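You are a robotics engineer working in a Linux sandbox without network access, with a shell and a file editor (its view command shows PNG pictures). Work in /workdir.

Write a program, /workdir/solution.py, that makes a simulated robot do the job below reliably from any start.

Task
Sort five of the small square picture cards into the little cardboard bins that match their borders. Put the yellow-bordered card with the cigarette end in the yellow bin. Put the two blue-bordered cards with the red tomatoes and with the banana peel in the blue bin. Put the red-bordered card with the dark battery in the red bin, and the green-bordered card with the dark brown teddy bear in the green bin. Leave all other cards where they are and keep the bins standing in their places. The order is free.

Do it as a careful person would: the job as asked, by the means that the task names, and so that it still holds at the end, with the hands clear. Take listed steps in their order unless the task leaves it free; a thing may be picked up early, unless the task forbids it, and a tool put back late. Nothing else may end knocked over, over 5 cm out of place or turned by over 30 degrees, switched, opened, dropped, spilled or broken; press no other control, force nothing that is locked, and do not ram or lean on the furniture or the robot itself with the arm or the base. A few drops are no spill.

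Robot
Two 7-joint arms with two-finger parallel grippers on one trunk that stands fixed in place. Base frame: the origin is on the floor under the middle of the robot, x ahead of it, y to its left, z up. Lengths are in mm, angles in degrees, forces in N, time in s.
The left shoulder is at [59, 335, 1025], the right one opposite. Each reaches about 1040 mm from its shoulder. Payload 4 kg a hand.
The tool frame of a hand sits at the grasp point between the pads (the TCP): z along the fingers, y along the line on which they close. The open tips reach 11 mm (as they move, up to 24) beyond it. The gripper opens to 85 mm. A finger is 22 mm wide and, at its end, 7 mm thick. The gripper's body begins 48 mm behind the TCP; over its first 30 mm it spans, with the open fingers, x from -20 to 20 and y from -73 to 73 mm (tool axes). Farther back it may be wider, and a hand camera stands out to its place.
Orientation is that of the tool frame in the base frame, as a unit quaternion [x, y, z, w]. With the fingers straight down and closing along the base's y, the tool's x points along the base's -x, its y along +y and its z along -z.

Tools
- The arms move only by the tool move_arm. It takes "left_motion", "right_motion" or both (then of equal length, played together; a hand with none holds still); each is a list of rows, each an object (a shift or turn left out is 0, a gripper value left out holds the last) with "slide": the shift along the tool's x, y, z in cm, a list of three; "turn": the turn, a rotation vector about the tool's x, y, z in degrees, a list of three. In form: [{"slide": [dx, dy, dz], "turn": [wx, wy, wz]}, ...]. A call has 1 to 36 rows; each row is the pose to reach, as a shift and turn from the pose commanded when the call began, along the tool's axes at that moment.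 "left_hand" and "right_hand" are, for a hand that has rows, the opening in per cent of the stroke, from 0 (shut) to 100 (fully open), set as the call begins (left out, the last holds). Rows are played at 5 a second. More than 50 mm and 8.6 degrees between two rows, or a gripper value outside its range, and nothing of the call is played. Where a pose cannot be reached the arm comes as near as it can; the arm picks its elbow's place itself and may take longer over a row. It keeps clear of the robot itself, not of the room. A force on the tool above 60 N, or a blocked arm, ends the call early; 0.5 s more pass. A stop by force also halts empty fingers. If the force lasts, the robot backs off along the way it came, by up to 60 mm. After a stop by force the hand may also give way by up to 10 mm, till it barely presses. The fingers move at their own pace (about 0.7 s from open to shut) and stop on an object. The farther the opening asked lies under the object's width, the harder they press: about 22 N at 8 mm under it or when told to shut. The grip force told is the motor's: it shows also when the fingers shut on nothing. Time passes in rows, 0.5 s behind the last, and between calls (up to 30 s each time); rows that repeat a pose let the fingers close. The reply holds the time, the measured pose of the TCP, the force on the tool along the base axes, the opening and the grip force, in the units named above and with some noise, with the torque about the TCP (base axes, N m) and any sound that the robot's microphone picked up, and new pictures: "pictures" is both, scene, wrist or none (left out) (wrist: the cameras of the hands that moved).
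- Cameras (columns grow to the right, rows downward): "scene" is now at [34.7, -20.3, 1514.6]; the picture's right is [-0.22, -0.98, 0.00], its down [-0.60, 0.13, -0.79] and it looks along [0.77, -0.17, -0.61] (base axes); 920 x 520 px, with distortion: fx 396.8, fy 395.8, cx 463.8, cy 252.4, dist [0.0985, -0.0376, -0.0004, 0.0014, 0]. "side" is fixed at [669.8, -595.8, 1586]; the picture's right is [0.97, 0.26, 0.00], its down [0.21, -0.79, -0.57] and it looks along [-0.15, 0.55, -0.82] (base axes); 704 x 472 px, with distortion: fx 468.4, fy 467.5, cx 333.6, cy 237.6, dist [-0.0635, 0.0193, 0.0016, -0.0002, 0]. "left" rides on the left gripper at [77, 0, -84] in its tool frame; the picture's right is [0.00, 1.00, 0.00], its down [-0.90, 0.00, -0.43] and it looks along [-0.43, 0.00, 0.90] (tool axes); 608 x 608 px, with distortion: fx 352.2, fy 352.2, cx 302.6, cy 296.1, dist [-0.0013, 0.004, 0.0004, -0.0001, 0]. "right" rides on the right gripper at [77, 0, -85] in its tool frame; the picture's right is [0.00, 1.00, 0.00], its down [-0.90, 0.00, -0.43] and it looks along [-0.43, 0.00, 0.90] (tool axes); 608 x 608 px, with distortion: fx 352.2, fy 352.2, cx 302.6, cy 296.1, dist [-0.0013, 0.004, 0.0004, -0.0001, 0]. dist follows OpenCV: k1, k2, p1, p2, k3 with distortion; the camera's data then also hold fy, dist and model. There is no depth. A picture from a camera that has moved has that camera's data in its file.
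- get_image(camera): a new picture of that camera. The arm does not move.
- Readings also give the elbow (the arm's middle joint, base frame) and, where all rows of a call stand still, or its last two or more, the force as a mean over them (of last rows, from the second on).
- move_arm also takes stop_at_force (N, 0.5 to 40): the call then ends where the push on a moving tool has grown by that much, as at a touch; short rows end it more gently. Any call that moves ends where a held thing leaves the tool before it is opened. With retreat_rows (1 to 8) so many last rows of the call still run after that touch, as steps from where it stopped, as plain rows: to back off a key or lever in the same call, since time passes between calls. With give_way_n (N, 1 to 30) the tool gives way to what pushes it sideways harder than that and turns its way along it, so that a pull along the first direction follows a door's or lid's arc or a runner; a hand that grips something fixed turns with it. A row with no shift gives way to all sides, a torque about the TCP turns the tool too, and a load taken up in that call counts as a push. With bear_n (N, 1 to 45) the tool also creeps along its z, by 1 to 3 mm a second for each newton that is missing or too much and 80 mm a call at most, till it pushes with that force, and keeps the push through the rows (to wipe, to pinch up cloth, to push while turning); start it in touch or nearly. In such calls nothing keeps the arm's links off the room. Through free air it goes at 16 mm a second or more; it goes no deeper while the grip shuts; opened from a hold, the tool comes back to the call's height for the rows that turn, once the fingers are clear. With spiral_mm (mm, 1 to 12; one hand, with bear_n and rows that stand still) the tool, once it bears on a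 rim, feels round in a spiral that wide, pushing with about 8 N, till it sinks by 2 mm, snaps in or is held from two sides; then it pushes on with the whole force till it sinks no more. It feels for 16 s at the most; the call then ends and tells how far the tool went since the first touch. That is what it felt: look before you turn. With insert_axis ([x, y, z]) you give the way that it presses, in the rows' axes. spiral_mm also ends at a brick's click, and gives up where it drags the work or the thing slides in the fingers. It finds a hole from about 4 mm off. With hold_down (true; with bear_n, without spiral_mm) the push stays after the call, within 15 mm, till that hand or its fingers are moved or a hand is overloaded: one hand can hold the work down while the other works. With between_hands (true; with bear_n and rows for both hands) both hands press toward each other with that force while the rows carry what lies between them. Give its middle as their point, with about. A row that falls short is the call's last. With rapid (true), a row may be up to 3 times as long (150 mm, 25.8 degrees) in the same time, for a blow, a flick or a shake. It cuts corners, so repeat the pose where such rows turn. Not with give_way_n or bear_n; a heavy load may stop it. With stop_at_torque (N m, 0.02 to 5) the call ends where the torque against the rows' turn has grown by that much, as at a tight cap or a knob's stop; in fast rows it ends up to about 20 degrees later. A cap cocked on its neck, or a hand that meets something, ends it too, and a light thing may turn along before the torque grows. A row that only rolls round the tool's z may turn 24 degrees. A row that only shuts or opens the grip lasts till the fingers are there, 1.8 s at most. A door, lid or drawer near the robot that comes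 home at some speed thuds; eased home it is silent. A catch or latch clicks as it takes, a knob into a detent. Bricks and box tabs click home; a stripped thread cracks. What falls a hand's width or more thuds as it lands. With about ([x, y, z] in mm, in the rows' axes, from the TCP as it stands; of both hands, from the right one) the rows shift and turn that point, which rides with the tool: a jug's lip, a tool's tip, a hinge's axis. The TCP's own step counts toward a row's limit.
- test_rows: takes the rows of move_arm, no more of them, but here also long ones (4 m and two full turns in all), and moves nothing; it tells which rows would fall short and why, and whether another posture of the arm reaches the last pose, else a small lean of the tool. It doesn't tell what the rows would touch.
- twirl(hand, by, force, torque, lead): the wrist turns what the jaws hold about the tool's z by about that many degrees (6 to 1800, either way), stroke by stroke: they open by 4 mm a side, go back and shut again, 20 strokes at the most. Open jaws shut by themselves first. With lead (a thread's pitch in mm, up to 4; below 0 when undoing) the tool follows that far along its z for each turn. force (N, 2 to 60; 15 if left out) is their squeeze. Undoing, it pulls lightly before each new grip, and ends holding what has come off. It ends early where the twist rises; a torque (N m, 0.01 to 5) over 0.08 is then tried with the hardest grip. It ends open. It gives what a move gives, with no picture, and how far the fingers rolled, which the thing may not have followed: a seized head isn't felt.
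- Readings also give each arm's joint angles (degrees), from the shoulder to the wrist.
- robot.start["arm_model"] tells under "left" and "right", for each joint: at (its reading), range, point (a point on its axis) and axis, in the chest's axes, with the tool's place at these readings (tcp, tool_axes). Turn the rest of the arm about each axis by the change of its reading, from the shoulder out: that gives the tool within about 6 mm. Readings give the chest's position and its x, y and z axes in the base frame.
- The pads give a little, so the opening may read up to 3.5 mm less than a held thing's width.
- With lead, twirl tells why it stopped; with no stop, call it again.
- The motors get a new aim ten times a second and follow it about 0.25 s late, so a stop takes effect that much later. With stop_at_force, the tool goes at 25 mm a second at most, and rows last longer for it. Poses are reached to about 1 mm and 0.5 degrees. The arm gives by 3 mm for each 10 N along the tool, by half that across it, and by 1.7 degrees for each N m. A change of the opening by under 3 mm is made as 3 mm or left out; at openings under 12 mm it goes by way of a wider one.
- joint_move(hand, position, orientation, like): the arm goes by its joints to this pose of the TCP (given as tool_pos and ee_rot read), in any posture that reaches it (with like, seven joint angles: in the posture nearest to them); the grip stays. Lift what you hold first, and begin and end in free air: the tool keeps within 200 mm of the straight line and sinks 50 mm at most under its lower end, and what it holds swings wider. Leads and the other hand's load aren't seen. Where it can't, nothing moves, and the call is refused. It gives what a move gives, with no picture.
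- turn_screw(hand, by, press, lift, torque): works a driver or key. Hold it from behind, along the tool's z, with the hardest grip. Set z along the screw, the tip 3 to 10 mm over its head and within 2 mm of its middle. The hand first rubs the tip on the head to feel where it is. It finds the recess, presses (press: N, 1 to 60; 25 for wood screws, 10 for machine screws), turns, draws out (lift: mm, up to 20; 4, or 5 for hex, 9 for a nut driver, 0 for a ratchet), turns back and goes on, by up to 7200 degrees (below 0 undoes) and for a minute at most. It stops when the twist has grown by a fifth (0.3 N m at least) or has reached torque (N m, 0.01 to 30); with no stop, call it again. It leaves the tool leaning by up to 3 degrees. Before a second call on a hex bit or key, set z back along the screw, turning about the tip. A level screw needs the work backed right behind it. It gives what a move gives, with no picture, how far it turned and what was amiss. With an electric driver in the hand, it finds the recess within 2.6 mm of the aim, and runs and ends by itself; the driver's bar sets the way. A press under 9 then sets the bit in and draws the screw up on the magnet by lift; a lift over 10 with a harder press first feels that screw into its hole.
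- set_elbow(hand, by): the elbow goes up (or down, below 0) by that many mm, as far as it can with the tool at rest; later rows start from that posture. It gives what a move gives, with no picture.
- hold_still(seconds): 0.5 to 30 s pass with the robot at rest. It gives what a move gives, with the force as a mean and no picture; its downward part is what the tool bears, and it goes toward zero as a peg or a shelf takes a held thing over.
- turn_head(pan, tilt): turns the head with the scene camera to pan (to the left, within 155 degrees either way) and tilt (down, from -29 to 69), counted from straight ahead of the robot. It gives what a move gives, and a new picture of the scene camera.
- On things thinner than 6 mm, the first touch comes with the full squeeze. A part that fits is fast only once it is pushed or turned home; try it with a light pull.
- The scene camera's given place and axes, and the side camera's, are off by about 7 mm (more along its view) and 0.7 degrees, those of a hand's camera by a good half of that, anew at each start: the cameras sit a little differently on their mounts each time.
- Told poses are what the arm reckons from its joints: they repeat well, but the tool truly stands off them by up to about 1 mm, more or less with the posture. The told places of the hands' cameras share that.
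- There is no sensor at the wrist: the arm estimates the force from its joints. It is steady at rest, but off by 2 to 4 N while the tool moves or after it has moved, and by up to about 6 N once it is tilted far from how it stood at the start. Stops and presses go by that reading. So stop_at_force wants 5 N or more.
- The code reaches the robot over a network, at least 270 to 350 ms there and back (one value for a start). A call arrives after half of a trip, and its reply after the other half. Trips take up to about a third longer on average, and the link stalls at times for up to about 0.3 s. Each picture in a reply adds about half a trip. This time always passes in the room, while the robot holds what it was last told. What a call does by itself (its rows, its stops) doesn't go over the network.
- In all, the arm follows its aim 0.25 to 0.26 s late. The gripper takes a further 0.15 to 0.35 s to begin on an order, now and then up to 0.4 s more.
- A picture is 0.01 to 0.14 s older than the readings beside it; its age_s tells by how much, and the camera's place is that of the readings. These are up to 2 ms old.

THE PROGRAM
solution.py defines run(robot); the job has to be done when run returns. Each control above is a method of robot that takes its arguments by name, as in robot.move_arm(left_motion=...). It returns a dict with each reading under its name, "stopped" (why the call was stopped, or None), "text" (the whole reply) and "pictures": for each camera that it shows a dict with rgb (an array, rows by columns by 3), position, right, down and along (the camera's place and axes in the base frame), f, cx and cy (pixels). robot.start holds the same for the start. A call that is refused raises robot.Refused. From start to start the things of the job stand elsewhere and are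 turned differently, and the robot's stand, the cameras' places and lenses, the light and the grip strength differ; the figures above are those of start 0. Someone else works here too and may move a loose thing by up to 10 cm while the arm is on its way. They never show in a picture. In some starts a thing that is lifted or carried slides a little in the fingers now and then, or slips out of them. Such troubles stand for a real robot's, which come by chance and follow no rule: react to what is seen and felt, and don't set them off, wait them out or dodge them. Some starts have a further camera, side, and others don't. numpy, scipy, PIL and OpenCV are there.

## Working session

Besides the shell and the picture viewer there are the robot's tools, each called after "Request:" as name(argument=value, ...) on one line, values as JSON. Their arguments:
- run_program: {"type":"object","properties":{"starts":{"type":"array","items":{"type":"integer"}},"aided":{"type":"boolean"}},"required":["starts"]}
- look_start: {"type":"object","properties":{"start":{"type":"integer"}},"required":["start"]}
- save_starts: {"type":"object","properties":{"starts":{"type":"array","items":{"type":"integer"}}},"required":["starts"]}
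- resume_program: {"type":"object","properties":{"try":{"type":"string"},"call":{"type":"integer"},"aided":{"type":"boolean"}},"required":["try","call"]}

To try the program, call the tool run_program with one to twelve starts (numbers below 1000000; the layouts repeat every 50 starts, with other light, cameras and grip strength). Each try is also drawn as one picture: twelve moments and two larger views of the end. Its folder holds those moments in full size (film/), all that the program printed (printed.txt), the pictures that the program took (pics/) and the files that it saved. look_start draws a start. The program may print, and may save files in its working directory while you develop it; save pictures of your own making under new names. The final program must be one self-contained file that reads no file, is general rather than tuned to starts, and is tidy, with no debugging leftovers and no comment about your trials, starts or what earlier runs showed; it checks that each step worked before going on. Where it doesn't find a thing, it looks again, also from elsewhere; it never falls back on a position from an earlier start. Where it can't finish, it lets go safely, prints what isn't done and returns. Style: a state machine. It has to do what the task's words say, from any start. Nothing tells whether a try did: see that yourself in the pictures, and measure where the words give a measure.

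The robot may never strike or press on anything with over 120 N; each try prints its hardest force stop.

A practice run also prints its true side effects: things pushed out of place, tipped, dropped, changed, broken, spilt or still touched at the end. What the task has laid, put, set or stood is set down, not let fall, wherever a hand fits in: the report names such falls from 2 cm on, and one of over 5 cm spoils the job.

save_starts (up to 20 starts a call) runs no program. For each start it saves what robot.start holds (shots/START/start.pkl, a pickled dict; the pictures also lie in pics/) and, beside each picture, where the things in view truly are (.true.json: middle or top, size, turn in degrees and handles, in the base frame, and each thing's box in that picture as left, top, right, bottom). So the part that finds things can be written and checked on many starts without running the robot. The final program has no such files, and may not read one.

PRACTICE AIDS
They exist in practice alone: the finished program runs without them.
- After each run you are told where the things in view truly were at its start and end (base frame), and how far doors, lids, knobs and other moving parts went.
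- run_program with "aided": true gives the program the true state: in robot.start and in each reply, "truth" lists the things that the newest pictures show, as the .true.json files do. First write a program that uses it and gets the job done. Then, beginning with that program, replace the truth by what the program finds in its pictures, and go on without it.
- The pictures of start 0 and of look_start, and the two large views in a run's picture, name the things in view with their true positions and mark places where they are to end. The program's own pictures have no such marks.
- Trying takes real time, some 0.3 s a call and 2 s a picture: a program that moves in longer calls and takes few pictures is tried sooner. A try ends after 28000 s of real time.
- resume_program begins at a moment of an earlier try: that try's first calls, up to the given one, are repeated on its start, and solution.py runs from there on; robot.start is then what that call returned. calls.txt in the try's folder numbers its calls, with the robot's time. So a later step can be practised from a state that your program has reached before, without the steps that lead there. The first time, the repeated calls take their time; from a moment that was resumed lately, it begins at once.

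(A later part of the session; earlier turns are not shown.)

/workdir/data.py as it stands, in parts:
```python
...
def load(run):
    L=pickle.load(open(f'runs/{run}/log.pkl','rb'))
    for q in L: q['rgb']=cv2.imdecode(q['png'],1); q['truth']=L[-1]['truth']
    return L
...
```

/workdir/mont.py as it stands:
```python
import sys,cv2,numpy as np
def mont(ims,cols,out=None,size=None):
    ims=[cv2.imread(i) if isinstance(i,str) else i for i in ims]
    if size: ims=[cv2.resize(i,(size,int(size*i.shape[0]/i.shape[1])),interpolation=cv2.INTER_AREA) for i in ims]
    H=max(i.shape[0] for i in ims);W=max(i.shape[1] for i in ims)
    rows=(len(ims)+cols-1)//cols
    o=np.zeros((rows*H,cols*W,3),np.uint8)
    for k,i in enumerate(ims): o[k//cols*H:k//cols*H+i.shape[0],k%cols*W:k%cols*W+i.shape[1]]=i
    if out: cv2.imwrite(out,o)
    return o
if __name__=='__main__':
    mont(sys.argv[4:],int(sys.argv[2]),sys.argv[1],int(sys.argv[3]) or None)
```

```bash
cd /workdir; sed -n 1,175p runs/006_start0/log.txt | cut -c1-200
```

```text
SURVEY ['cigarette end']
   #1 t6.1 l n27 [480.3, 500.2, 1074.9] yaw 0 lean [0.0, 0.0] err [-0.1, 0.1, -0.3] 0.3 op 85.1 0.1 F 2.3  
   #2 t12.3 r n27 [480.1, -499.8, 1074.9] yaw 0 lean [0.0, 0.0] err [-0.2, -0.3, 0.1] 0.2 op 85.1 0.0 F 2.3  
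   #3 t15.3 l n11 [640.0, 139.4, 1095.3] yaw -18 lean [7.6, -2.5] err [-0.5, -1.2, -1.4] 0.3 op 85.1 0.0 F 0.9 PIC 
   #4 t17.7 l n7 [637.2, 374.8, 1095.3] yaw 4 lean [8.0, 0.6] err [0.3, 1.2, -0.3] 0.3 op 85.1 0.1 F 1.2 PIC 
   #5 t21.5 r n11 [639.3, -140.2, 1095.2] yaw 18 lean [7.6, 2.5] err [-0.2, 0.6, -1.6] 0.5 op 85.1 0.0 F 1.2 PIC 
   #6 t23.8 r n7 [636.2, -375.2, 1095.2] yaw -4 lean [8.0, -0.6] err [-0.5, -0.3, 0.7] 0.3 op 85.1 0.1 F 0.8 PIC 
     bin blue [721.4, 288.1] 19 [0.4, -0.9]
     bin yellow [652.9, 29.4] 196 [1.9, 0.4]
     cards [('tom', 0.99, [1.0, -0.5]), ('ban', 0.98, [1.1, 0.2]), ('bat', 0.98, [1.8, 0.1]), ('cig', 0.97, [2.0, -0.0]), ('tom', 0.5, [-123.7, 175.3])]
     bin blue [721.5, 288.6] 19 [0.5, -0.4]
     cards [('tom', 0.98, [1.1, 0.1]), ('tom', 0.52, [-211.3, -120.4]), ('ted', 0.51, [-305.6, 661.3]), ('tom', 0.5, [-113.1, 365.6]), ('tom', 0.5, [-118.0, -93.6])]
     bin yellow [652.0, 30.7] 195 [1.0, 1.7]
     bin red [794.7, -97.6] 181 [1.7, 0.4]
     bin green [721.6, -214.0] 188 [-0.4, 1.0]
     cards [('ban', 0.99, [0.3, 1.1]), ('bat', 0.98, [-0.1, 1.5]), ('cig', 0.97, [0.0, 1.7]), ('tom', 0.96, [0.6, 1.9]), ('ted', 0.96, [-0.6, 1.8]), ('ban', 0.71, [160.5, -245.1])]
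     bin green [722.6, -215.2] 188 [0.6, -0.2]
     cards [('bat', 0.98, [0.7, 0.9]), ('cig', 0.98, [0.8, 1.2]), ('ted', 0.97, [0.2, 0.8]), ('ban', 0.57, [161.7, -245.7]), ('tom', 0.54, [-161.0, -279.2]), ('tom', 0.51, [415.5, -442.3])]
   #7 t33.8 r n7 [480.1, -499.8, 1074.9] yaw 0 lean [0.0, 0.0] err [1.2, 0.6, -0.6] 0.3 op 85.1 0.1 F 1.2  
   table 760.65 missing set()
   cpu 7.6
CHOOSE ['cigarette end']
   #8 t38.0 l n7 [480.3, 500.2, 1074.9] yaw 0 lean [0.0, 0.0] err [-0.4, -0.3, 0.9] 0.5 op 85.1 0.1 F 1.0  
   plan ('right', 0, 0, 0) 0.5 True
   cpu 1.9
APPROACH ['cigarette end']
   #9 t41.6 r n10 [494.4, -191.4, 949.0] yaw 19 lean [7.6, 2.5] err [-0.1, -1.4, 0.3] 0.3 op 38.7 0.0 F 1.2 PIC 
     cards [('bat', 0.97, [-0.4, 0.4]), ('cig', 0.97, [-0.2, 0.7])]
   plan ('right', 0, 0, 0) 0.5 True
ALIGN ['cigarette end']
   #10 t45.3 r n7 [551.8, -165.3, 850.6] yaw -10 lean [0.0, 0.0] err [-0.2, -0.1, -1.1] 0.2 op 38.7 0.0 F 0.5  
      TRUTH cigarette end card [552.0, -166.0, 761.0] -> [591.0, -87.0, 761.0] -7.0 0
   #11 t48.5 r n12 [551.8, -165.3, 797.3] yaw -10 lean [0.0, 0.0] err [-0.3, 0.2, 0.3] 0.3 op 38.7 0.1 F 1.4 PIC 
     cards []
CHOOSE ['cigarette end']
   #12 t53.5 r n5 [551.5, -165.1, 850.6] yaw -10 lean [-0.0, -0.1] err [-0.3, 0.6, 0.4] 0.0 op 38.7 0.0 F 2.5  
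   #13 t56.7 r n12 [480.1, -499.8, 1074.9] yaw 0 lean [0.0, 0.0] err [-1.7, -0.3, -1.1] 0.5 op 38.7 0.0 F 1.7  
   plan ('left', 0, 0, 0) 0.6 True
   cpu 2.1
APPROACH ['cigarette end']
   #14 t61.0 l n17 [508.0, -118.4, 947.9] yaw -45 lean [5.6, -5.7] err [-1.7, 0.1, -3.2] 0.5 op 39.2 0.1 F 1.3 PIC 
     cards [('cig', 0.98, [1.1, -0.4]), ('bat', 0.98, [0.8, 0.2])]
CHOOSE ['cigarette end']
   plan ('left', 0, 0, 0) 0.5 True
   cpu 2.0
APPROACH ['cigarette end']
   #15 t65.2 l n4 [542.9, -46.3, 947.9] yaw -38 lean [6.3, -4.9] err [-0.6, 0.3, 0.9] 0.2 op 39.2 0.0 F 2.4 PIC 
     bin yellow [652.0, 29.4] 196 [1.0, 0.4]
     cards [('ban', 0.98, [0.4, 0.3]), ('cig', 0.98, [1.5, -0.3]), ('bat', 0.98, [1.2, 0.3])]
   plan ('left', 0, 0, 0) 0.5 True
ALIGN ['cigarette end']
   #16 t69.0 l n7 [592.5, -87.3, 850.6] yaw -7 lean [0.0, 0.0] err [0.5, -0.4, -0.6] 0.4 op 39.2 0.0 F 2.5  
   #17 t72.2 l n12 [592.5, -87.3, 797.3] yaw -7 lean [0.0, 0.0] err [-0.0, 0.4, -0.6] 0.2 op 39.2 0.1 F 2.9 PIC 
     cards [('cig', 0.94, [1.3, -0.4])]
GRASP ['cigarette end']
   #18 t76.0 l n14 [592.3, -87.4, 775.3] yaw -7 lean [0.0, 0.0] err [0.4, 0.3, 7.3] 0.1 op 39.2 0.1 F 1.9  stopped in row 14 (left hand): the force on the tool changed by as much as was asked; the com
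   #19 t78.2 l n5 [592.7, -87.1, 782.6] yaw -7 lean [-0.0, -0.1] err [-0.6, -0.4, 1.1] 0.4 op 29.9 10.7 F 3.5  
LIFT ['cigarette end']
      TRUTH cigarette end card [591.0, -87.0, 762.0] -> [591.0, -87.0, 827.0] -7.0 1
   #20 t80.2 l n6 [592.1, -87.5, 850.0] yaw -7 lean [0.2, 0.2] err [0.5, 0.5, -1.0] 0.0 op 29.9 10.6 F 1.9 PIC 
     hold [0.1, -0.0, 22.4] 0.2 -> ([-3.3, 0.0, 24.7], 2.3)
CARRY ['cigarette end']
      TRUTH cigarette end card [591.0, -87.0, 827.0] -> [606.0, 55.0, 834.0] -27.0 8
   #21 t82.3 l n5 [604.7, 55.6, 857.2] yaw -27 lean [7.1, -3.6] err [-0.6, 0.4, -1.6] 0.2 op 29.9 10.5 F 3.2 PIC 
     bin yellow [652.0, 29.5] 195 [1.0, 0.5]
     hold [-3.3, 0.0, 24.7] 2.3 -> None
SET_DOWN ['cigarette end']
      TRUTH cigarette end card [606.0, 55.0, 834.0] -> [591.0, -88.0, 829.0] -7.0 0
   #22 t84.5 l n5 [592.7, -87.1, 851.2] yaw -7 lean [-0.0, -0.1] err [-0.3, -0.6, 0.1] 0.2 op 29.9 10.8 F 2.6  
      TRUTH cigarette end card [591.0, -88.0, 829.0] -> [592.0, -87.0, 763.0] -7.0 0
   #23 t88.9 l n18 [592.7, -87.1, 784.6] yaw -7 lean [-0.0, -0.1] err [0.8, 0.0, 0.9] 0.5 op 29.9 10.3 F 3.7  
      TRUTH cigarette end card [592.0, -87.0, 763.0] -> [592.0, -87.0, 761.0] -7.0 0
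   #24 t91.1 l n5 [593.5, -87.1, 785.5] yaw -7 lean [-0.0, -0.2] err [-0.2, 0.1, -0.1] 0.0 op 39.6 0.0 F 3.8  
CHOOSE ['cigarette end']
   plan ('left', 0, 0, 0) 0.3 True
   cpu 1.8
APPROACH ['tomato']
   #25 t94.9 l n6 [593.3, -87.0, 849.9] yaw -7 lean [-0.0, -0.2] err [-0.1, -0.3, 0.4] 0.0 op 39.6 0.1 F 2.4  
   #26 t97.7 l n10 [529.2, 215.8, 947.2] yaw -14 lean [7.8, -1.9] err [1.4, 0.2, 0.7] 0.3 op 39.6 0.0 F 2.2 PIC 
     cards [('tom', 0.99, [0.5, 0.2])]
   plan ('left', 0, 0, 0) 0.3 True
   cpu 1.5
ALIGN ['tomato']
   #27 t101.3 l n5 [590.5, 199.2, 849.8] yaw 4 lean [0.0, 0.0] err [-0.5, -0.0, -1.1] 0.4 op 39.6 0.2 F 2.1  
   #28 t104.5 l n12 [590.5, 199.2, 796.5] yaw 4 lean [0.0, 0.0] err [0.4, 0.4, -0.0] 0.2 op 39.6 0.1 F 3.7 PIC 
     cards [('tom', 0.96, [0.0, 0.1])]
GRASP ['tomato']
   #29 t108.3 l n15 [590.0, 199.1, 774.5] yaw 4 lean [0.0, 0.0] err [-0.3, 0.1, 8.1] 0.2 op 39.2 0.1 F 3.2  stopped in row 14 (left hand): the force on the tool changed by as much as was asked; the co
   #30 t110.6 l n5 [589.7, 199.2, 782.6] yaw 4 lean [0.1, 0.1] err [0.4, -0.5, 1.0] 0.2 op 29.9 10.5 F 3.7  
LIFT ['tomato']
      TRUTH tomato card [590.0, 199.0, 762.0] -> [590.0, 199.0, 826.0] 94.0 0
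   #31 t112.6 l n6 [590.1, 198.7, 849.9] yaw 4 lean [0.2, 0.0] err [0.2, -0.4, -1.5] 0.5 op 29.9 10.5 F 2.7 PIC 
     hold [-0.1, -0.0, 22.3] 0.2 -> ([-2.5, -0.0, 26.1], 3.1)
CARRY ['tomato']
      TRUTH tomato card [590.0, 199.0, 826.0] -> [590.0, 198.0, 831.0] 94.0 0
   #32 t114.0 l n2 [590.3, 198.3, 852.9] yaw 4 lean [-0.2, 0.1] err [-0.2, 0.3, 0.6] 0.1 op 29.9 10.7 F 3.3  
      TRUTH tomato card [590.0, 198.0, 831.0] -> [671.0, 294.0, 834.0] 86.0 8
   #33 t115.8 l n5 [667.6, 293.9, 857.2] yaw -4 lean [8.0, -0.5] err [-0.2, 0.9, -1.1] 0.3 op 29.9 10.5 F 1.8 PIC 
     bin blue [721.0, 288.2] 19 [0.0, -0.8]
     hold [-2.5, -0.0, 26.1] 3.1 -> ([-4.5, -0.0, 28.6], 6.3)
LOWER ['tomato']
      TRUTH tomato card [671.0, 294.0, 834.0] -> [722.0, 289.0, 833.0] 101.0 3
   #34 t117.9 l n4 [720.8, 288.5, 855.4] yaw 11 lean [4.0, 0.6] err [0.1, 0.0, 0.2] 0.4 op 29.9 10.3 F 2.3 PIC 
     hold [-4.5, -0.0, 28.6] 6.3 -> ([-6.1, -0.0, 30.8], 8.6)
CARRY ['tomato']
      TRUTH tomato card [722.0, 289.0, 833.0] -> [671.0, 292.0, 836.0] 87.0 8
   #35 t119.9 l n4 [667.1, 293.5, 857.4] yaw -4 lean [8.0, -0.5] err [0.1, -1.2, 0.4] 0.4 op 29.9 10.5 F 1.3 PIC 
     bin blue [721.1, 288.6] 19 [0.1, -0.4]
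     hold [-6.1, -0.0, 30.8] 8.6 -> ([-7.7, -0.0, 33.0], 10.6)
LOWER ['tomato']
      TRUTH tomato card [671.0, 292.0, 836.0] -> [727.0, 285.0, 838.0] 108.0 4
   #36 t122.1 l n5 [725.8, 283.8, 861.2] yaw 19 lean [3.7, 1.4] err [-0.2, 0.3, -1.2] 0.4 op 29.9 10.7 F 1.1 PIC 
     hold [-7.7, -0.0, 33.0] 10.6 -> ([-6.6, -0.0, 31.7], 9.7)
      TRUTH tomato card [727.0, 285.0, 838.0] -> [728.0, 285.0, 781.0] 109.0 4
   #37 t125.8 l n13 [725.8, 283.8, 802.6] yaw 19 lean [3.7, 1.4] err [0.1, 0.5, 0.8] 0.2 op 29.9 11.0 F 2.6  
RELEASE ['tomato']
      TRUTH tomato card [728.0, 285.0, 781.0] -> [728.0, 285.0, 763.0] 111.0 0
   #38 t127.8 l n5 [725.9, 284.3, 803.4] yaw 19 lean [3.6, 1.4] err [0.0, 0.0, -0.1] 0.1 op 35.2 0.1 F 2.9  
VERIFY ['tomato']
   #39 t129.4 l n4 [725.9, 284.3, 850.6] yaw 19 lean [3.6, 1.5] err [0.1, -0.2, 0.1] 0.0 op 35.6 0.1 F 1.8  
   #40 t131.2 l n5 [657.3, 294.5, 917.2] yaw -4 lean [8.0, -0.5] err [-0.8, -0.2, 0.3] 0.3 op 35.6 0.1 F 1.3 PIC 
     bin blue [721.3, 288.2] 19 [0.3, -0.8]
     cards [('tom', 0.97, [0.2, -0.1])]
CHOOSE ['tomato']
   plan ('left', -1, 4, 0) 0.1 True
APPROACH ['banana peel']
   #41 t135.1 l n7 [671.6, 59.2, 947.2] yaw -24 lean [7.3, -3.3] err [1.1, 0.4, 1.2] 0.4 op 39.6 0.1 F 1.2 PIC 
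     bin yellow [652.3, 29.0] 196 [1.3, 0.0]
     cards [('ban', 0.98, [0.6, -0.1]), ('cig', 0.98, [1.0, -0.5])]
   plan ('left', -1, 4, 0) 0.1 True
ALIGN ['banana peel']
   #42 t138.5 l n4 [731.8, 30.0, 850.5] yaw -23 lean [3.7, -1.6] err [0.1, -1.1, -0.5] 0.4 op 39.6 0.0 F 0.9  
   #43 t141.7 l n12 [731.8, 30.0, 797.2] yaw -23 lean [3.7, -1.6] err [0.0, 1.1, -0.4] 0.1 op 39.2 0.0 F 2.4 PIC 
     cards [('ban', 0.96, [0.3, 0.1])]
GRASP ['banana peel']
   #44 t145.4 l n14 [731.5, 30.2, 775.2] yaw -23 lean [3.7, -1.5] err [0.2, -0.8, 7.9] 0.3 op 39.6 0.1 F 2.1  stopped in row 13 (left hand): the force on the tool changed by as much as was asked; the 
      TRUTH banana peel card [729.0, 31.0, 761.0] -> [730.0, 31.0, 763.0] -23.0 4
   #45 t147.9 l n5 [731.7, 29.4, 783.1] yaw -23 lean [3.4, -1.5] err [0.4, -0.8, 3.7] 0.4 op 26.8 3.2 F 5.8  
      TRUTH banana peel card [730.0, 31.0, 763.0] -> [730.0, 31.0, 761.0] -23.0 0
   #46 t150.5 l n5 [732.1, 28.6, 786.8] yaw -23 lean [3.8, -1.5] err [0.1, 0.1, -0.1] 0.0 op 39.6 0.1 F 2.3  
CHOOSE ['banana peel']
   plan ('left', -1, 8, 0) 3.7 True
APPROACH ['banana peel']
   #47 t153.1 l n5 [732.2, 28.7, 850.6] yaw -23 lean [3.8, -1.5] err [-1.6, 0.8, -4.2] 0.1 op 39.6 0.1 F 1.4  
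   #48 t154.9 l n5 [671.6, 59.0, 947.2] yaw -24 lean [7.3, -3.3] err [0.5, 0.0, 0.6] 0.3 op 39.6 0.0 F 1.4 PIC 
     bin yellow [652.4, 29.0] 196 [1.4, -0.0]
     cards [('ban', 0.99, [1.0, 0.2]), ('cig', 0.98, [1.0, -0.6])]
   plan ('left', -1, 8, 0) 3.2 True
ALIGN ['banana peel']
   #49 t157.6 l n4 [733.3, 30.2, 851.1] yaw -23 lean [7.4, -3.1] err [-0.0, -0.2, -0.5] 0.5 op 39.2 0.1 F 1.9  
   #50 t160.8 l n12 [733.3, 30.2, 797.8] yaw -23 lean [7.4, -3.1] err [-0.0, 0.2, -0.3] 0.2 op 39.2 0.1 F 2.0 PIC 
     cards [('ban', 0.96, [0.1, 0.5])]
GRASP ['banana peel']
   #51 t164.5 l n14 [732.5, 30.5, 775.8] yaw -23 lean [7.4, -3.1] err [0.2, -0.4, 7.9] 0.1 op 39.6 0.0 F 3.6  stopped in row 14 (left hand): the force on the tool changed by as much as was asked; the 
   #52 t166.7 l n5 [732.7, 30.1, 783.7] yaw -23 lean [7.5, -3.0] err [0.1, 0.0, 1.2] 0.2 op 29.9 10.9 F 4.8  
LIFT ['banana peel']
      TRUTH banana peel card [730.0, 31.0, 762.0] -> [730.0, 31.0, 826.0] -23.0 0
   #53 t168.8 l n6 [732.8, 30.1, 850.9] yaw -23 lean [7.5, -3.2] err [-0.1, 0.1, -1.4] 0.0 op 29.9 11.1 F 1.3 PIC 
     hold [-6.4, -0.0, 23.2] 8.2 -> ([-11.1, 0.0, 29.1], 14.8)
CARRY ['banana peel']
      TRUTH banana peel card [730.0, 31.0, 826.0] -> [730.0, 31.0, 835.0] -23.0 0
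   #54 t170.4 l n2 [732.7, 30.2, 857.8] yaw -23 lean [7.5, -3.2] err [0.1, -0.1, -0.0] 0.0 op 29.9 10.3 F 2.2  
      TRUTH banana peel card [730.0, 31.0, 835.0] -> [664.0, 294.0, 835.0] -3.0 0
   #55 t172.9 l n8 [667.4, 293.5, 857.9] yaw -4 lean [8.0, -0.5] err [-0.4, 0.6, 0.6] 0.2 op 29.9 10.8 F 2.7 PIC 
     bin blue [721.2, 288.8] 19 [0.2, -0.2]
     hold [-11.1, 0.0, 29.1] 14.8 -> ([-9.9, 0.0, 27.1], 11.1)
LOWER ['banana peel']
      TRUTH banana peel card [664.0, 294.0, 835.0] -> [721.0, 285.0, 832.0] 19.0 4
   #56 t175.2 l n5 [726.3, 287.3, 855.3] yaw 19 lean [3.7, 1.4] err [-0.6, -0.9, 0.1] 0.4 op 29.9 10.1 F 1.4 PIC 
     hold [-9.9, 0.0, 27.1] 11.1 -> ([-9.8, 0.0, 26.8], 10.7)
      TRUTH banana peel card [721.0, 285.0, 832.0] -> [722.0, 286.0, 773.0] 19.0 4
   #57 t178.9 l n13 [726.3, 287.3, 796.7] yaw 19 lean [3.7, 1.4] err [-0.5, 0.3, -1.0] 0.4 op 29.9 10.4 F 2.3  
RELEASE ['banana peel']
      TRUTH banana peel card [722.0, 286.0, 773.0] -> [722.0, 286.0, 766.0] 19.0 0
   #58 t181.1 l n5 [725.8, 287.6, 795.7] yaw 19 lean [3.9, 1.7] err [0.4, 0.4, 0.8] 0.6 op 35.2 0.0 F 2.3  
```

```bash
cd /workdir; sed -n '175,$p' runs/006_start0/log.txt | grep -A3 -E '^(GRASP|VERIFY)' | grep -v TRUTH | cut -c1-150; grep -E 'hold' runs/006_start0/log.txt | tail -22; grep -A5 VERIFY runs/006_start0/log.txt | grep cards; cd runs/006_start0/pics; python ../../../mont.py ../../../v/a.png 3 500 017_left.png 020_left.png 021_left.png 036_left.png 040_left.png 060_left.png
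```

```text
VERIFY ['banana peel']
   #59 t182.9 l n5 [726.2, 288.0, 850.4] yaw 19 lean [3.8, 1.1] err [0.3, -0.2, -0.1] 0.0 op 35.2 0.0 F 2.2  
   #60 t184.7 l n5 [657.3, 294.7, 917.0] yaw -4 lean [8.0, -0.5] err [0.1, -0.7, -0.4] 0.3 op 35.2 0.1 F 1.8 PIC 
     bin blue [721.2, 288.4] 19 [0.2, -0.6]
--
GRASP ['battery']
   #65 t206.8 r n15 [636.3, -167.6, 775.6] yaw 23 lean [7.4, 3.1] err [-0.5, -0.4, 8.2] 0.1 op 39.2 0.1 F 2.8  stopped in row 14 (right hand): the for
   #66 t209.0 r n5 [635.8, -168.0, 783.8] yaw 23 lean [7.4, 3.1] err [0.3, -0.3, 1.0] 0.5 op 29.9 10.3 F 3.1  
LIFT ['battery']
--
VERIFY ['battery']
   #72 t223.5 r n5 [796.2, -96.2, 851.3] yaw 1 lean [9.8, 1.1] err [0.7, -1.1, 0.0] 0.3 op 35.2 0.1 F 1.3  
   #73 t225.8 r n4 [736.3, -124.3, 918.1] yaw 17 lean [7.6, 2.4] err [0.4, 2.2, 0.3] 0.3 op 35.2 0.0 F 1.8 PIC 
     bin yellow [651.8, 31.1] 195 [0.8, 2.1]
--
GRASP ['teddy bear']
   #77 t239.2 r n15 [746.2, -353.9, 774.3] yaw 2 lean [0.0, 0.0] err [0.5, -0.5, 8.4] 0.6 op 39.2 0.0 F 2.7  stopped in row 14 (right hand): the force
   #78 t241.4 r n5 [746.7, -354.4, 782.7] yaw 2 lean [0.4, -0.5] err [-0.6, 0.0, 0.9] 0.5 op 29.9 10.4 F 3.4  
LIFT ['teddy bear']
--
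VERIFY ['teddy bear']
   #84 t256.2 r n5 [722.2, -213.3, 850.5] yaw 8 lean [3.5, 1.3] err [0.2, -0.2, 0.7] 0.0 op 35.6 0.0 F 0.8  
   #85 t258.0 r n4 [660.2, -233.0, 918.1] yaw 10 lean [7.9, 1.4] err [0.4, 0.1, -0.5] 0.2 op 35.6 0.1 F 2.5 PIC 
     bin green [722.1, -215.2] 188 [0.1, -0.2]
--
GRASP ['cigarette end']
   #89 t273.2 r n15 [591.5, -87.1, 774.3] yaw 83 lean [0.0, 0.0] err [0.3, -0.6, 8.3] 0.3 op 39.2 0.1 F 3.3  stopped in row 13 (right hand): the force
   #90 t275.6 r n5 [591.8, -87.7, 782.6] yaw 83 lean [-0.1, 0.2] err [0.5, 0.0, 0.8] 0.7 op 29.9 10.6 F 3.1  
LIFT ['cigarette end']
--
GRASP ['cigarette end']
   #102 t315.9 l n15 [592.5, -86.8, 774.3] yaw -97 lean [0.0, 0.0] err [-0.2, -0.3, 8.2] 0.1 op 39.6 0.0 F 2.7  stopped in row 14 (left hand): the for
   #103 t318.1 l n5 [592.3, -87.1, 782.5] yaw -97 lean [0.1, -0.1] err [-0.1, 0.0, 1.1] 0.1 op 29.9 10.9 F 5.0  
LIFT ['cigarette end']
--
GRASP ['cigarette end']
   #115 t361.6 r n14 [592.9, -86.9, 774.3] yaw -97 lean [0.0, 0.0] err [0.1, 0.2, 8.3] 0.3 op 39.6 0.5 F 0.9  stopped in row 13 (right hand): the forc
   #116 t363.8 r n5 [593.0, -86.7, 782.6] yaw -97 lean [0.3, 0.2] err [0.2, 0.4, 1.0] 0.2 op 29.9 10.7 F 2.2  
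LIFT ['cigarette end']
--
GRASP ['cigarette end']
   #128 t410.3 l n14 [592.0, -86.7, 774.3] yaw 83 lean [0.0, 0.0] err [0.6, -0.1, 8.5] 0.4 op 39.2 0.1 F 2.6  stopped in row 14 (left hand): the force
   #129 t412.5 l n5 [592.6, -86.8, 782.8] yaw 84 lean [-0.3, 0.0] err [-0.5, -0.1, 0.6] 0.2 op 29.9 11.1 F 3.6  
LIFT ['cigarette end']
--
GRASP ['cigarette end']
   #142 t457.9 r n14 [595.4, -87.0, 775.0] yaw -7 lean [4.0, -0.5] err [0.2, 0.1, 8.3] 0.3 op 39.2 0.1 F 2.3  stopped in row 13 (right hand): the forc
   #143 t460.1 r n5 [595.6, -86.9, 783.3] yaw -7 lean [3.7, -0.7] err [0.1, -0.7, 1.1] 0.1 op 29.9 10.2 F 3.2  
LIFT ['cigarette end']
     hold [-7.7, -0.0, 33.0] 10.6 -> ([-6.6, -0.0, 31.7], 9.7)
     hold [-6.4, -0.0, 23.2] 8.2 -> ([-11.1, 0.0, 29.1], 14.8)
     hold [-11.1, 0.0, 29.1] 14.8 -> ([-9.9, 0.0, 27.1], 11.1)
     hold [-9.9, 0.0, 27.1] 11.1 -> ([-9.8, 0.0, 26.8], 10.7)
     hold [-5.4, -0.0, 23.1] 8.1 -> ([-6.4, -0.0, 23.8], 10.9)
     hold [-6.4, -0.0, 23.8] 10.9 -> ([-4.8, 0.0, 21.9], 8.9)
     hold [-4.8, 0.0, 21.9] 8.9 -> ([-6.0, -0.0, 23.5], 10.4)
     hold [-0.0, -0.0, 22.4] 0.3 -> ([-2.1, -0.0, 23.7], 2.9)
     hold [-2.1, -0.0, 23.7] 2.9 -> ([-2.3, -0.0, 23.8], 3.9)
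     hold [-2.3, -0.0, 23.8] 3.9 -> ([-2.0, -0.0, 23.5], 3.5)
     hold [0.3, -0.0, 22.2] 0.4 -> ([-5.2, -0.0, 29.7], 8.3)
     hold [-5.2, -0.0, 29.7] 8.3 -> None
     hold [-0.3, -0.0, 22.4] 0.2 -> ([-7.2, 0.0, 31.6], 8.3)
     hold [-7.2, 0.0, 31.6] 8.3 -> None
     hold [0.8, 0.0, 22.4] -0.3 -> ([-6.4, 0.0, 31.2], 8.3)
     hold [-6.4, 0.0, 31.2] 8.3 -> None
     hold [0.2, -0.0, 22.0] -0.0 -> ([-7.6, 0.0, 32.2], 8.4)
     hold [-7.6, 0.0, 32.2] 8.4 -> ([-9.7, 0.0, 35.4], 11.0)
     hold [-9.7, 0.0, 35.4] 11.0 -> None
     hold [-4.3, -0.0, 22.9] 3.9 -> ([-5.3, -0.0, 24.9], 6.9)
     hold [-5.3, -0.0, 24.9] 6.9 -> ([-6.2, -0.0, 25.9], 10.1)
     hold [-6.2, -0.0, 25.9] 10.1 -> None
     cards [('tom', 0.97, [0.2, -0.1])]
     cards [('ban', 0.96, [-0.1, 0.5])]
     cards [('ted', 0.93, [-0.5, 0.7])][ WARN:0@0.010] global loadsave.cpp:275 findDecoder imread_('017_left.png'): can't open/read file: check file path/integrity
[ WARN:0@0.010] global loadsave.cpp:275 findDecoder imread_('020_left.png'): can't open/read file: check file path/integrity
[ WARN:0@0.010] global loadsave.cpp:275 findDecoder imread_('021_left.png'): can't open/read file: check file path/integrity
[ WARN:0@0.010] global loadsave.cpp:275 findDecoder imread_('036_left.png'): can't open/read file: check file path/integrity
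[ WARN:0@0.010] global loadsave.cpp:275 findDecoder imread_('040_left.png'): can't open/read file: check file path/integrity
[ WARN:0@0.010] global loadsave.cpp:275 findDecoder imread_('060_left.png'): can't open/read file: check file path/integrity
Traceback (most recent call last):
  File "/workdir/runs/006_start0/pics/../../../mont.py", line 12, in <module>
    mont(sys.argv[4:],int(sys.argv[2]),sys.argv[1],int(sys.argv[3]) or None)
    ~~~~^^^^^^^^^^^^^^^^^^^^^^^^^^^^^^^^^^^^^^^^^^^^^^^^^^^^^^^^^^^^^^^^^^^^
  File "/workdir/runs/006_start0/pics/../../../mont.py", line 4, in mont
    if size: ims=[cv2.resize(i,(size,int(size*i.shape[0]/i.shape[1])),interpolation=cv2.INTER_AREA) for i in ims]
                                              ^^^^^^^
AttributeError: 'NoneType' object has no attribute 'shape'
```

View /workdir/v/a.png

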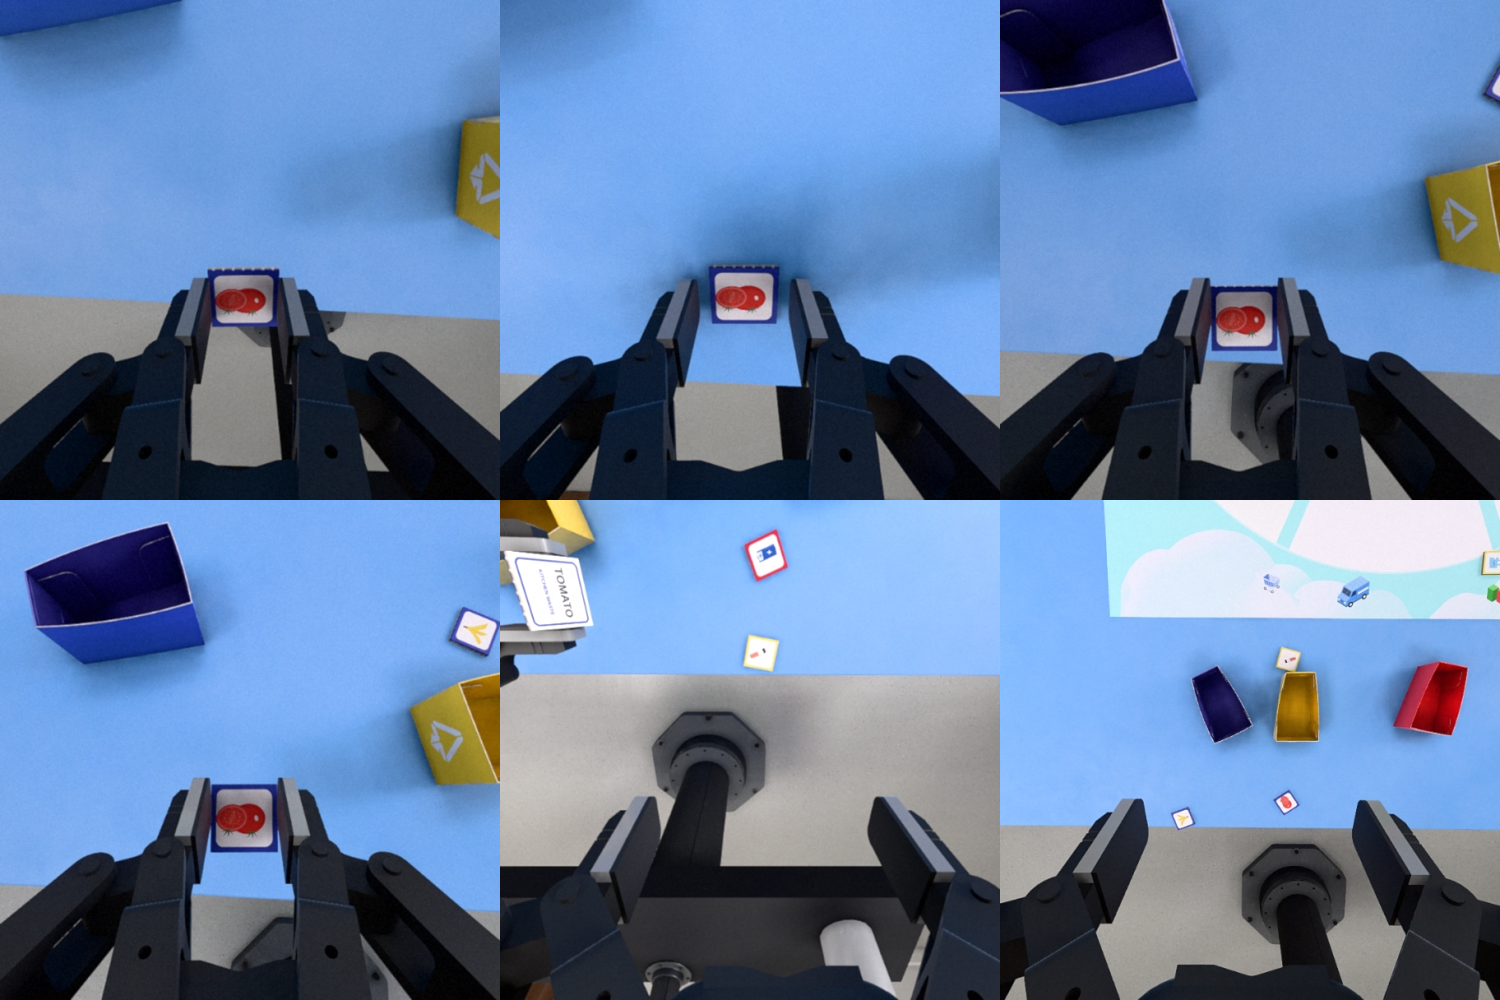

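```bash
cd /workdir; ls runs/006_start0/pics/*.png | xargs -n1 basename | tr '\n' ' '; grep PIC runs/006_start0/log.txt | awk '{printf "%s ",$1}'; du -sh runs; df -h . | tail -1
cat > rec.py <<'EOF'
import glob,pickle,cv2,numpy as np,sys
from mont import mont
def rec(run,rgb=True):
    d=glob.glob(f'runs/{run}')[0]; R=pickle.load(open(d+'/rec.pkl','rb'))
    fs=sorted([f for f in glob.glob(d+'/pics/*.png') if '/000_' not in f],key=lambda f:int(f.split('/')[-1].split('_')[0])); k=0
    for i,q in enumerate(R):
        q['n']=i
        for c,p in q['pictures'].items():
            if i==0: p['file']=f'{d}/pics/000_{c}.png'
            else: p['file']=fs[k]; k+=1
            if rgb: p['rgb']=cv2.imread(p['file'])[...,::-1]
    return R
if __name__=='__main__':
    ims=[]
    for a in sys.argv[3:]:
        run,ns=a.split(':'); R=rec(run,False)
        for n in ns.split(','):
            im=cv2.imread(list(R[int(n)]['pictures'].values())[0]['file']); cv2.putText(im,f'{run} #{n}',(5,600),0,.8,(0,255,255),2); ims.append(im)
    mont(ims,int(sys.argv[1]),'v/a.png',int(sys.argv[2]))
EOF
python rec.py 4 400 006_start0:17,20,21,36,40,60,73,85
```

```text
000_left.png 000_right.png 000_scene.png 000_side.png 005_left.png 006_left.png 008_right.png 009_right.png 014_right.png 017_right.png 022_left.png 023_left.png 026_left.png 031_left.png 032_left.png 039_left.png 042_left.png 047_left.png 049_left.png 050_left.png 052_left.png 053_left.png 058_left.png 059_left.png 062_left.png 068_left.png 071_left.png 075_left.png 077_left.png 078_left.png 083_left.png 086_right.png 089_right.png 093_right.png 094_right.png 095_right.png 100_right.png 101_right.png 104_right.png 107_right.png 108_right.png 110_right.png 114_right.png 115_right.png 118_right.png 122_right.png 124_right.png 131_left.png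 134_left.png 137_left.png 139_left.png 147_right.png 149_right.png 153_right.png 155_right.png 162_left.png 164_left.png 168_left.png 170_left.png 171_left.png 178_right.png 180_right.png 184_right.png 185_right.png 186_right.png #3 #4 #5 #6 #9 #11 #14 #15 #17 #20 #21 #26 #28 #31 #33 #34 #35 #36 #40 #41 #43 #48 #50 #53 #55 #56 #60 #62 #64 #67 #68 #69 #73 #74 #76 #79 #80 #81 #85 #86 #88 #91 #93 #99 #101 #104 #106 #112 #114 #117 #119 #125 #127 #130 #132 #133 #139 #141 #144 #145 #146 386M	runs
/dev/vda        252G  2.1G   80G   3% /
```

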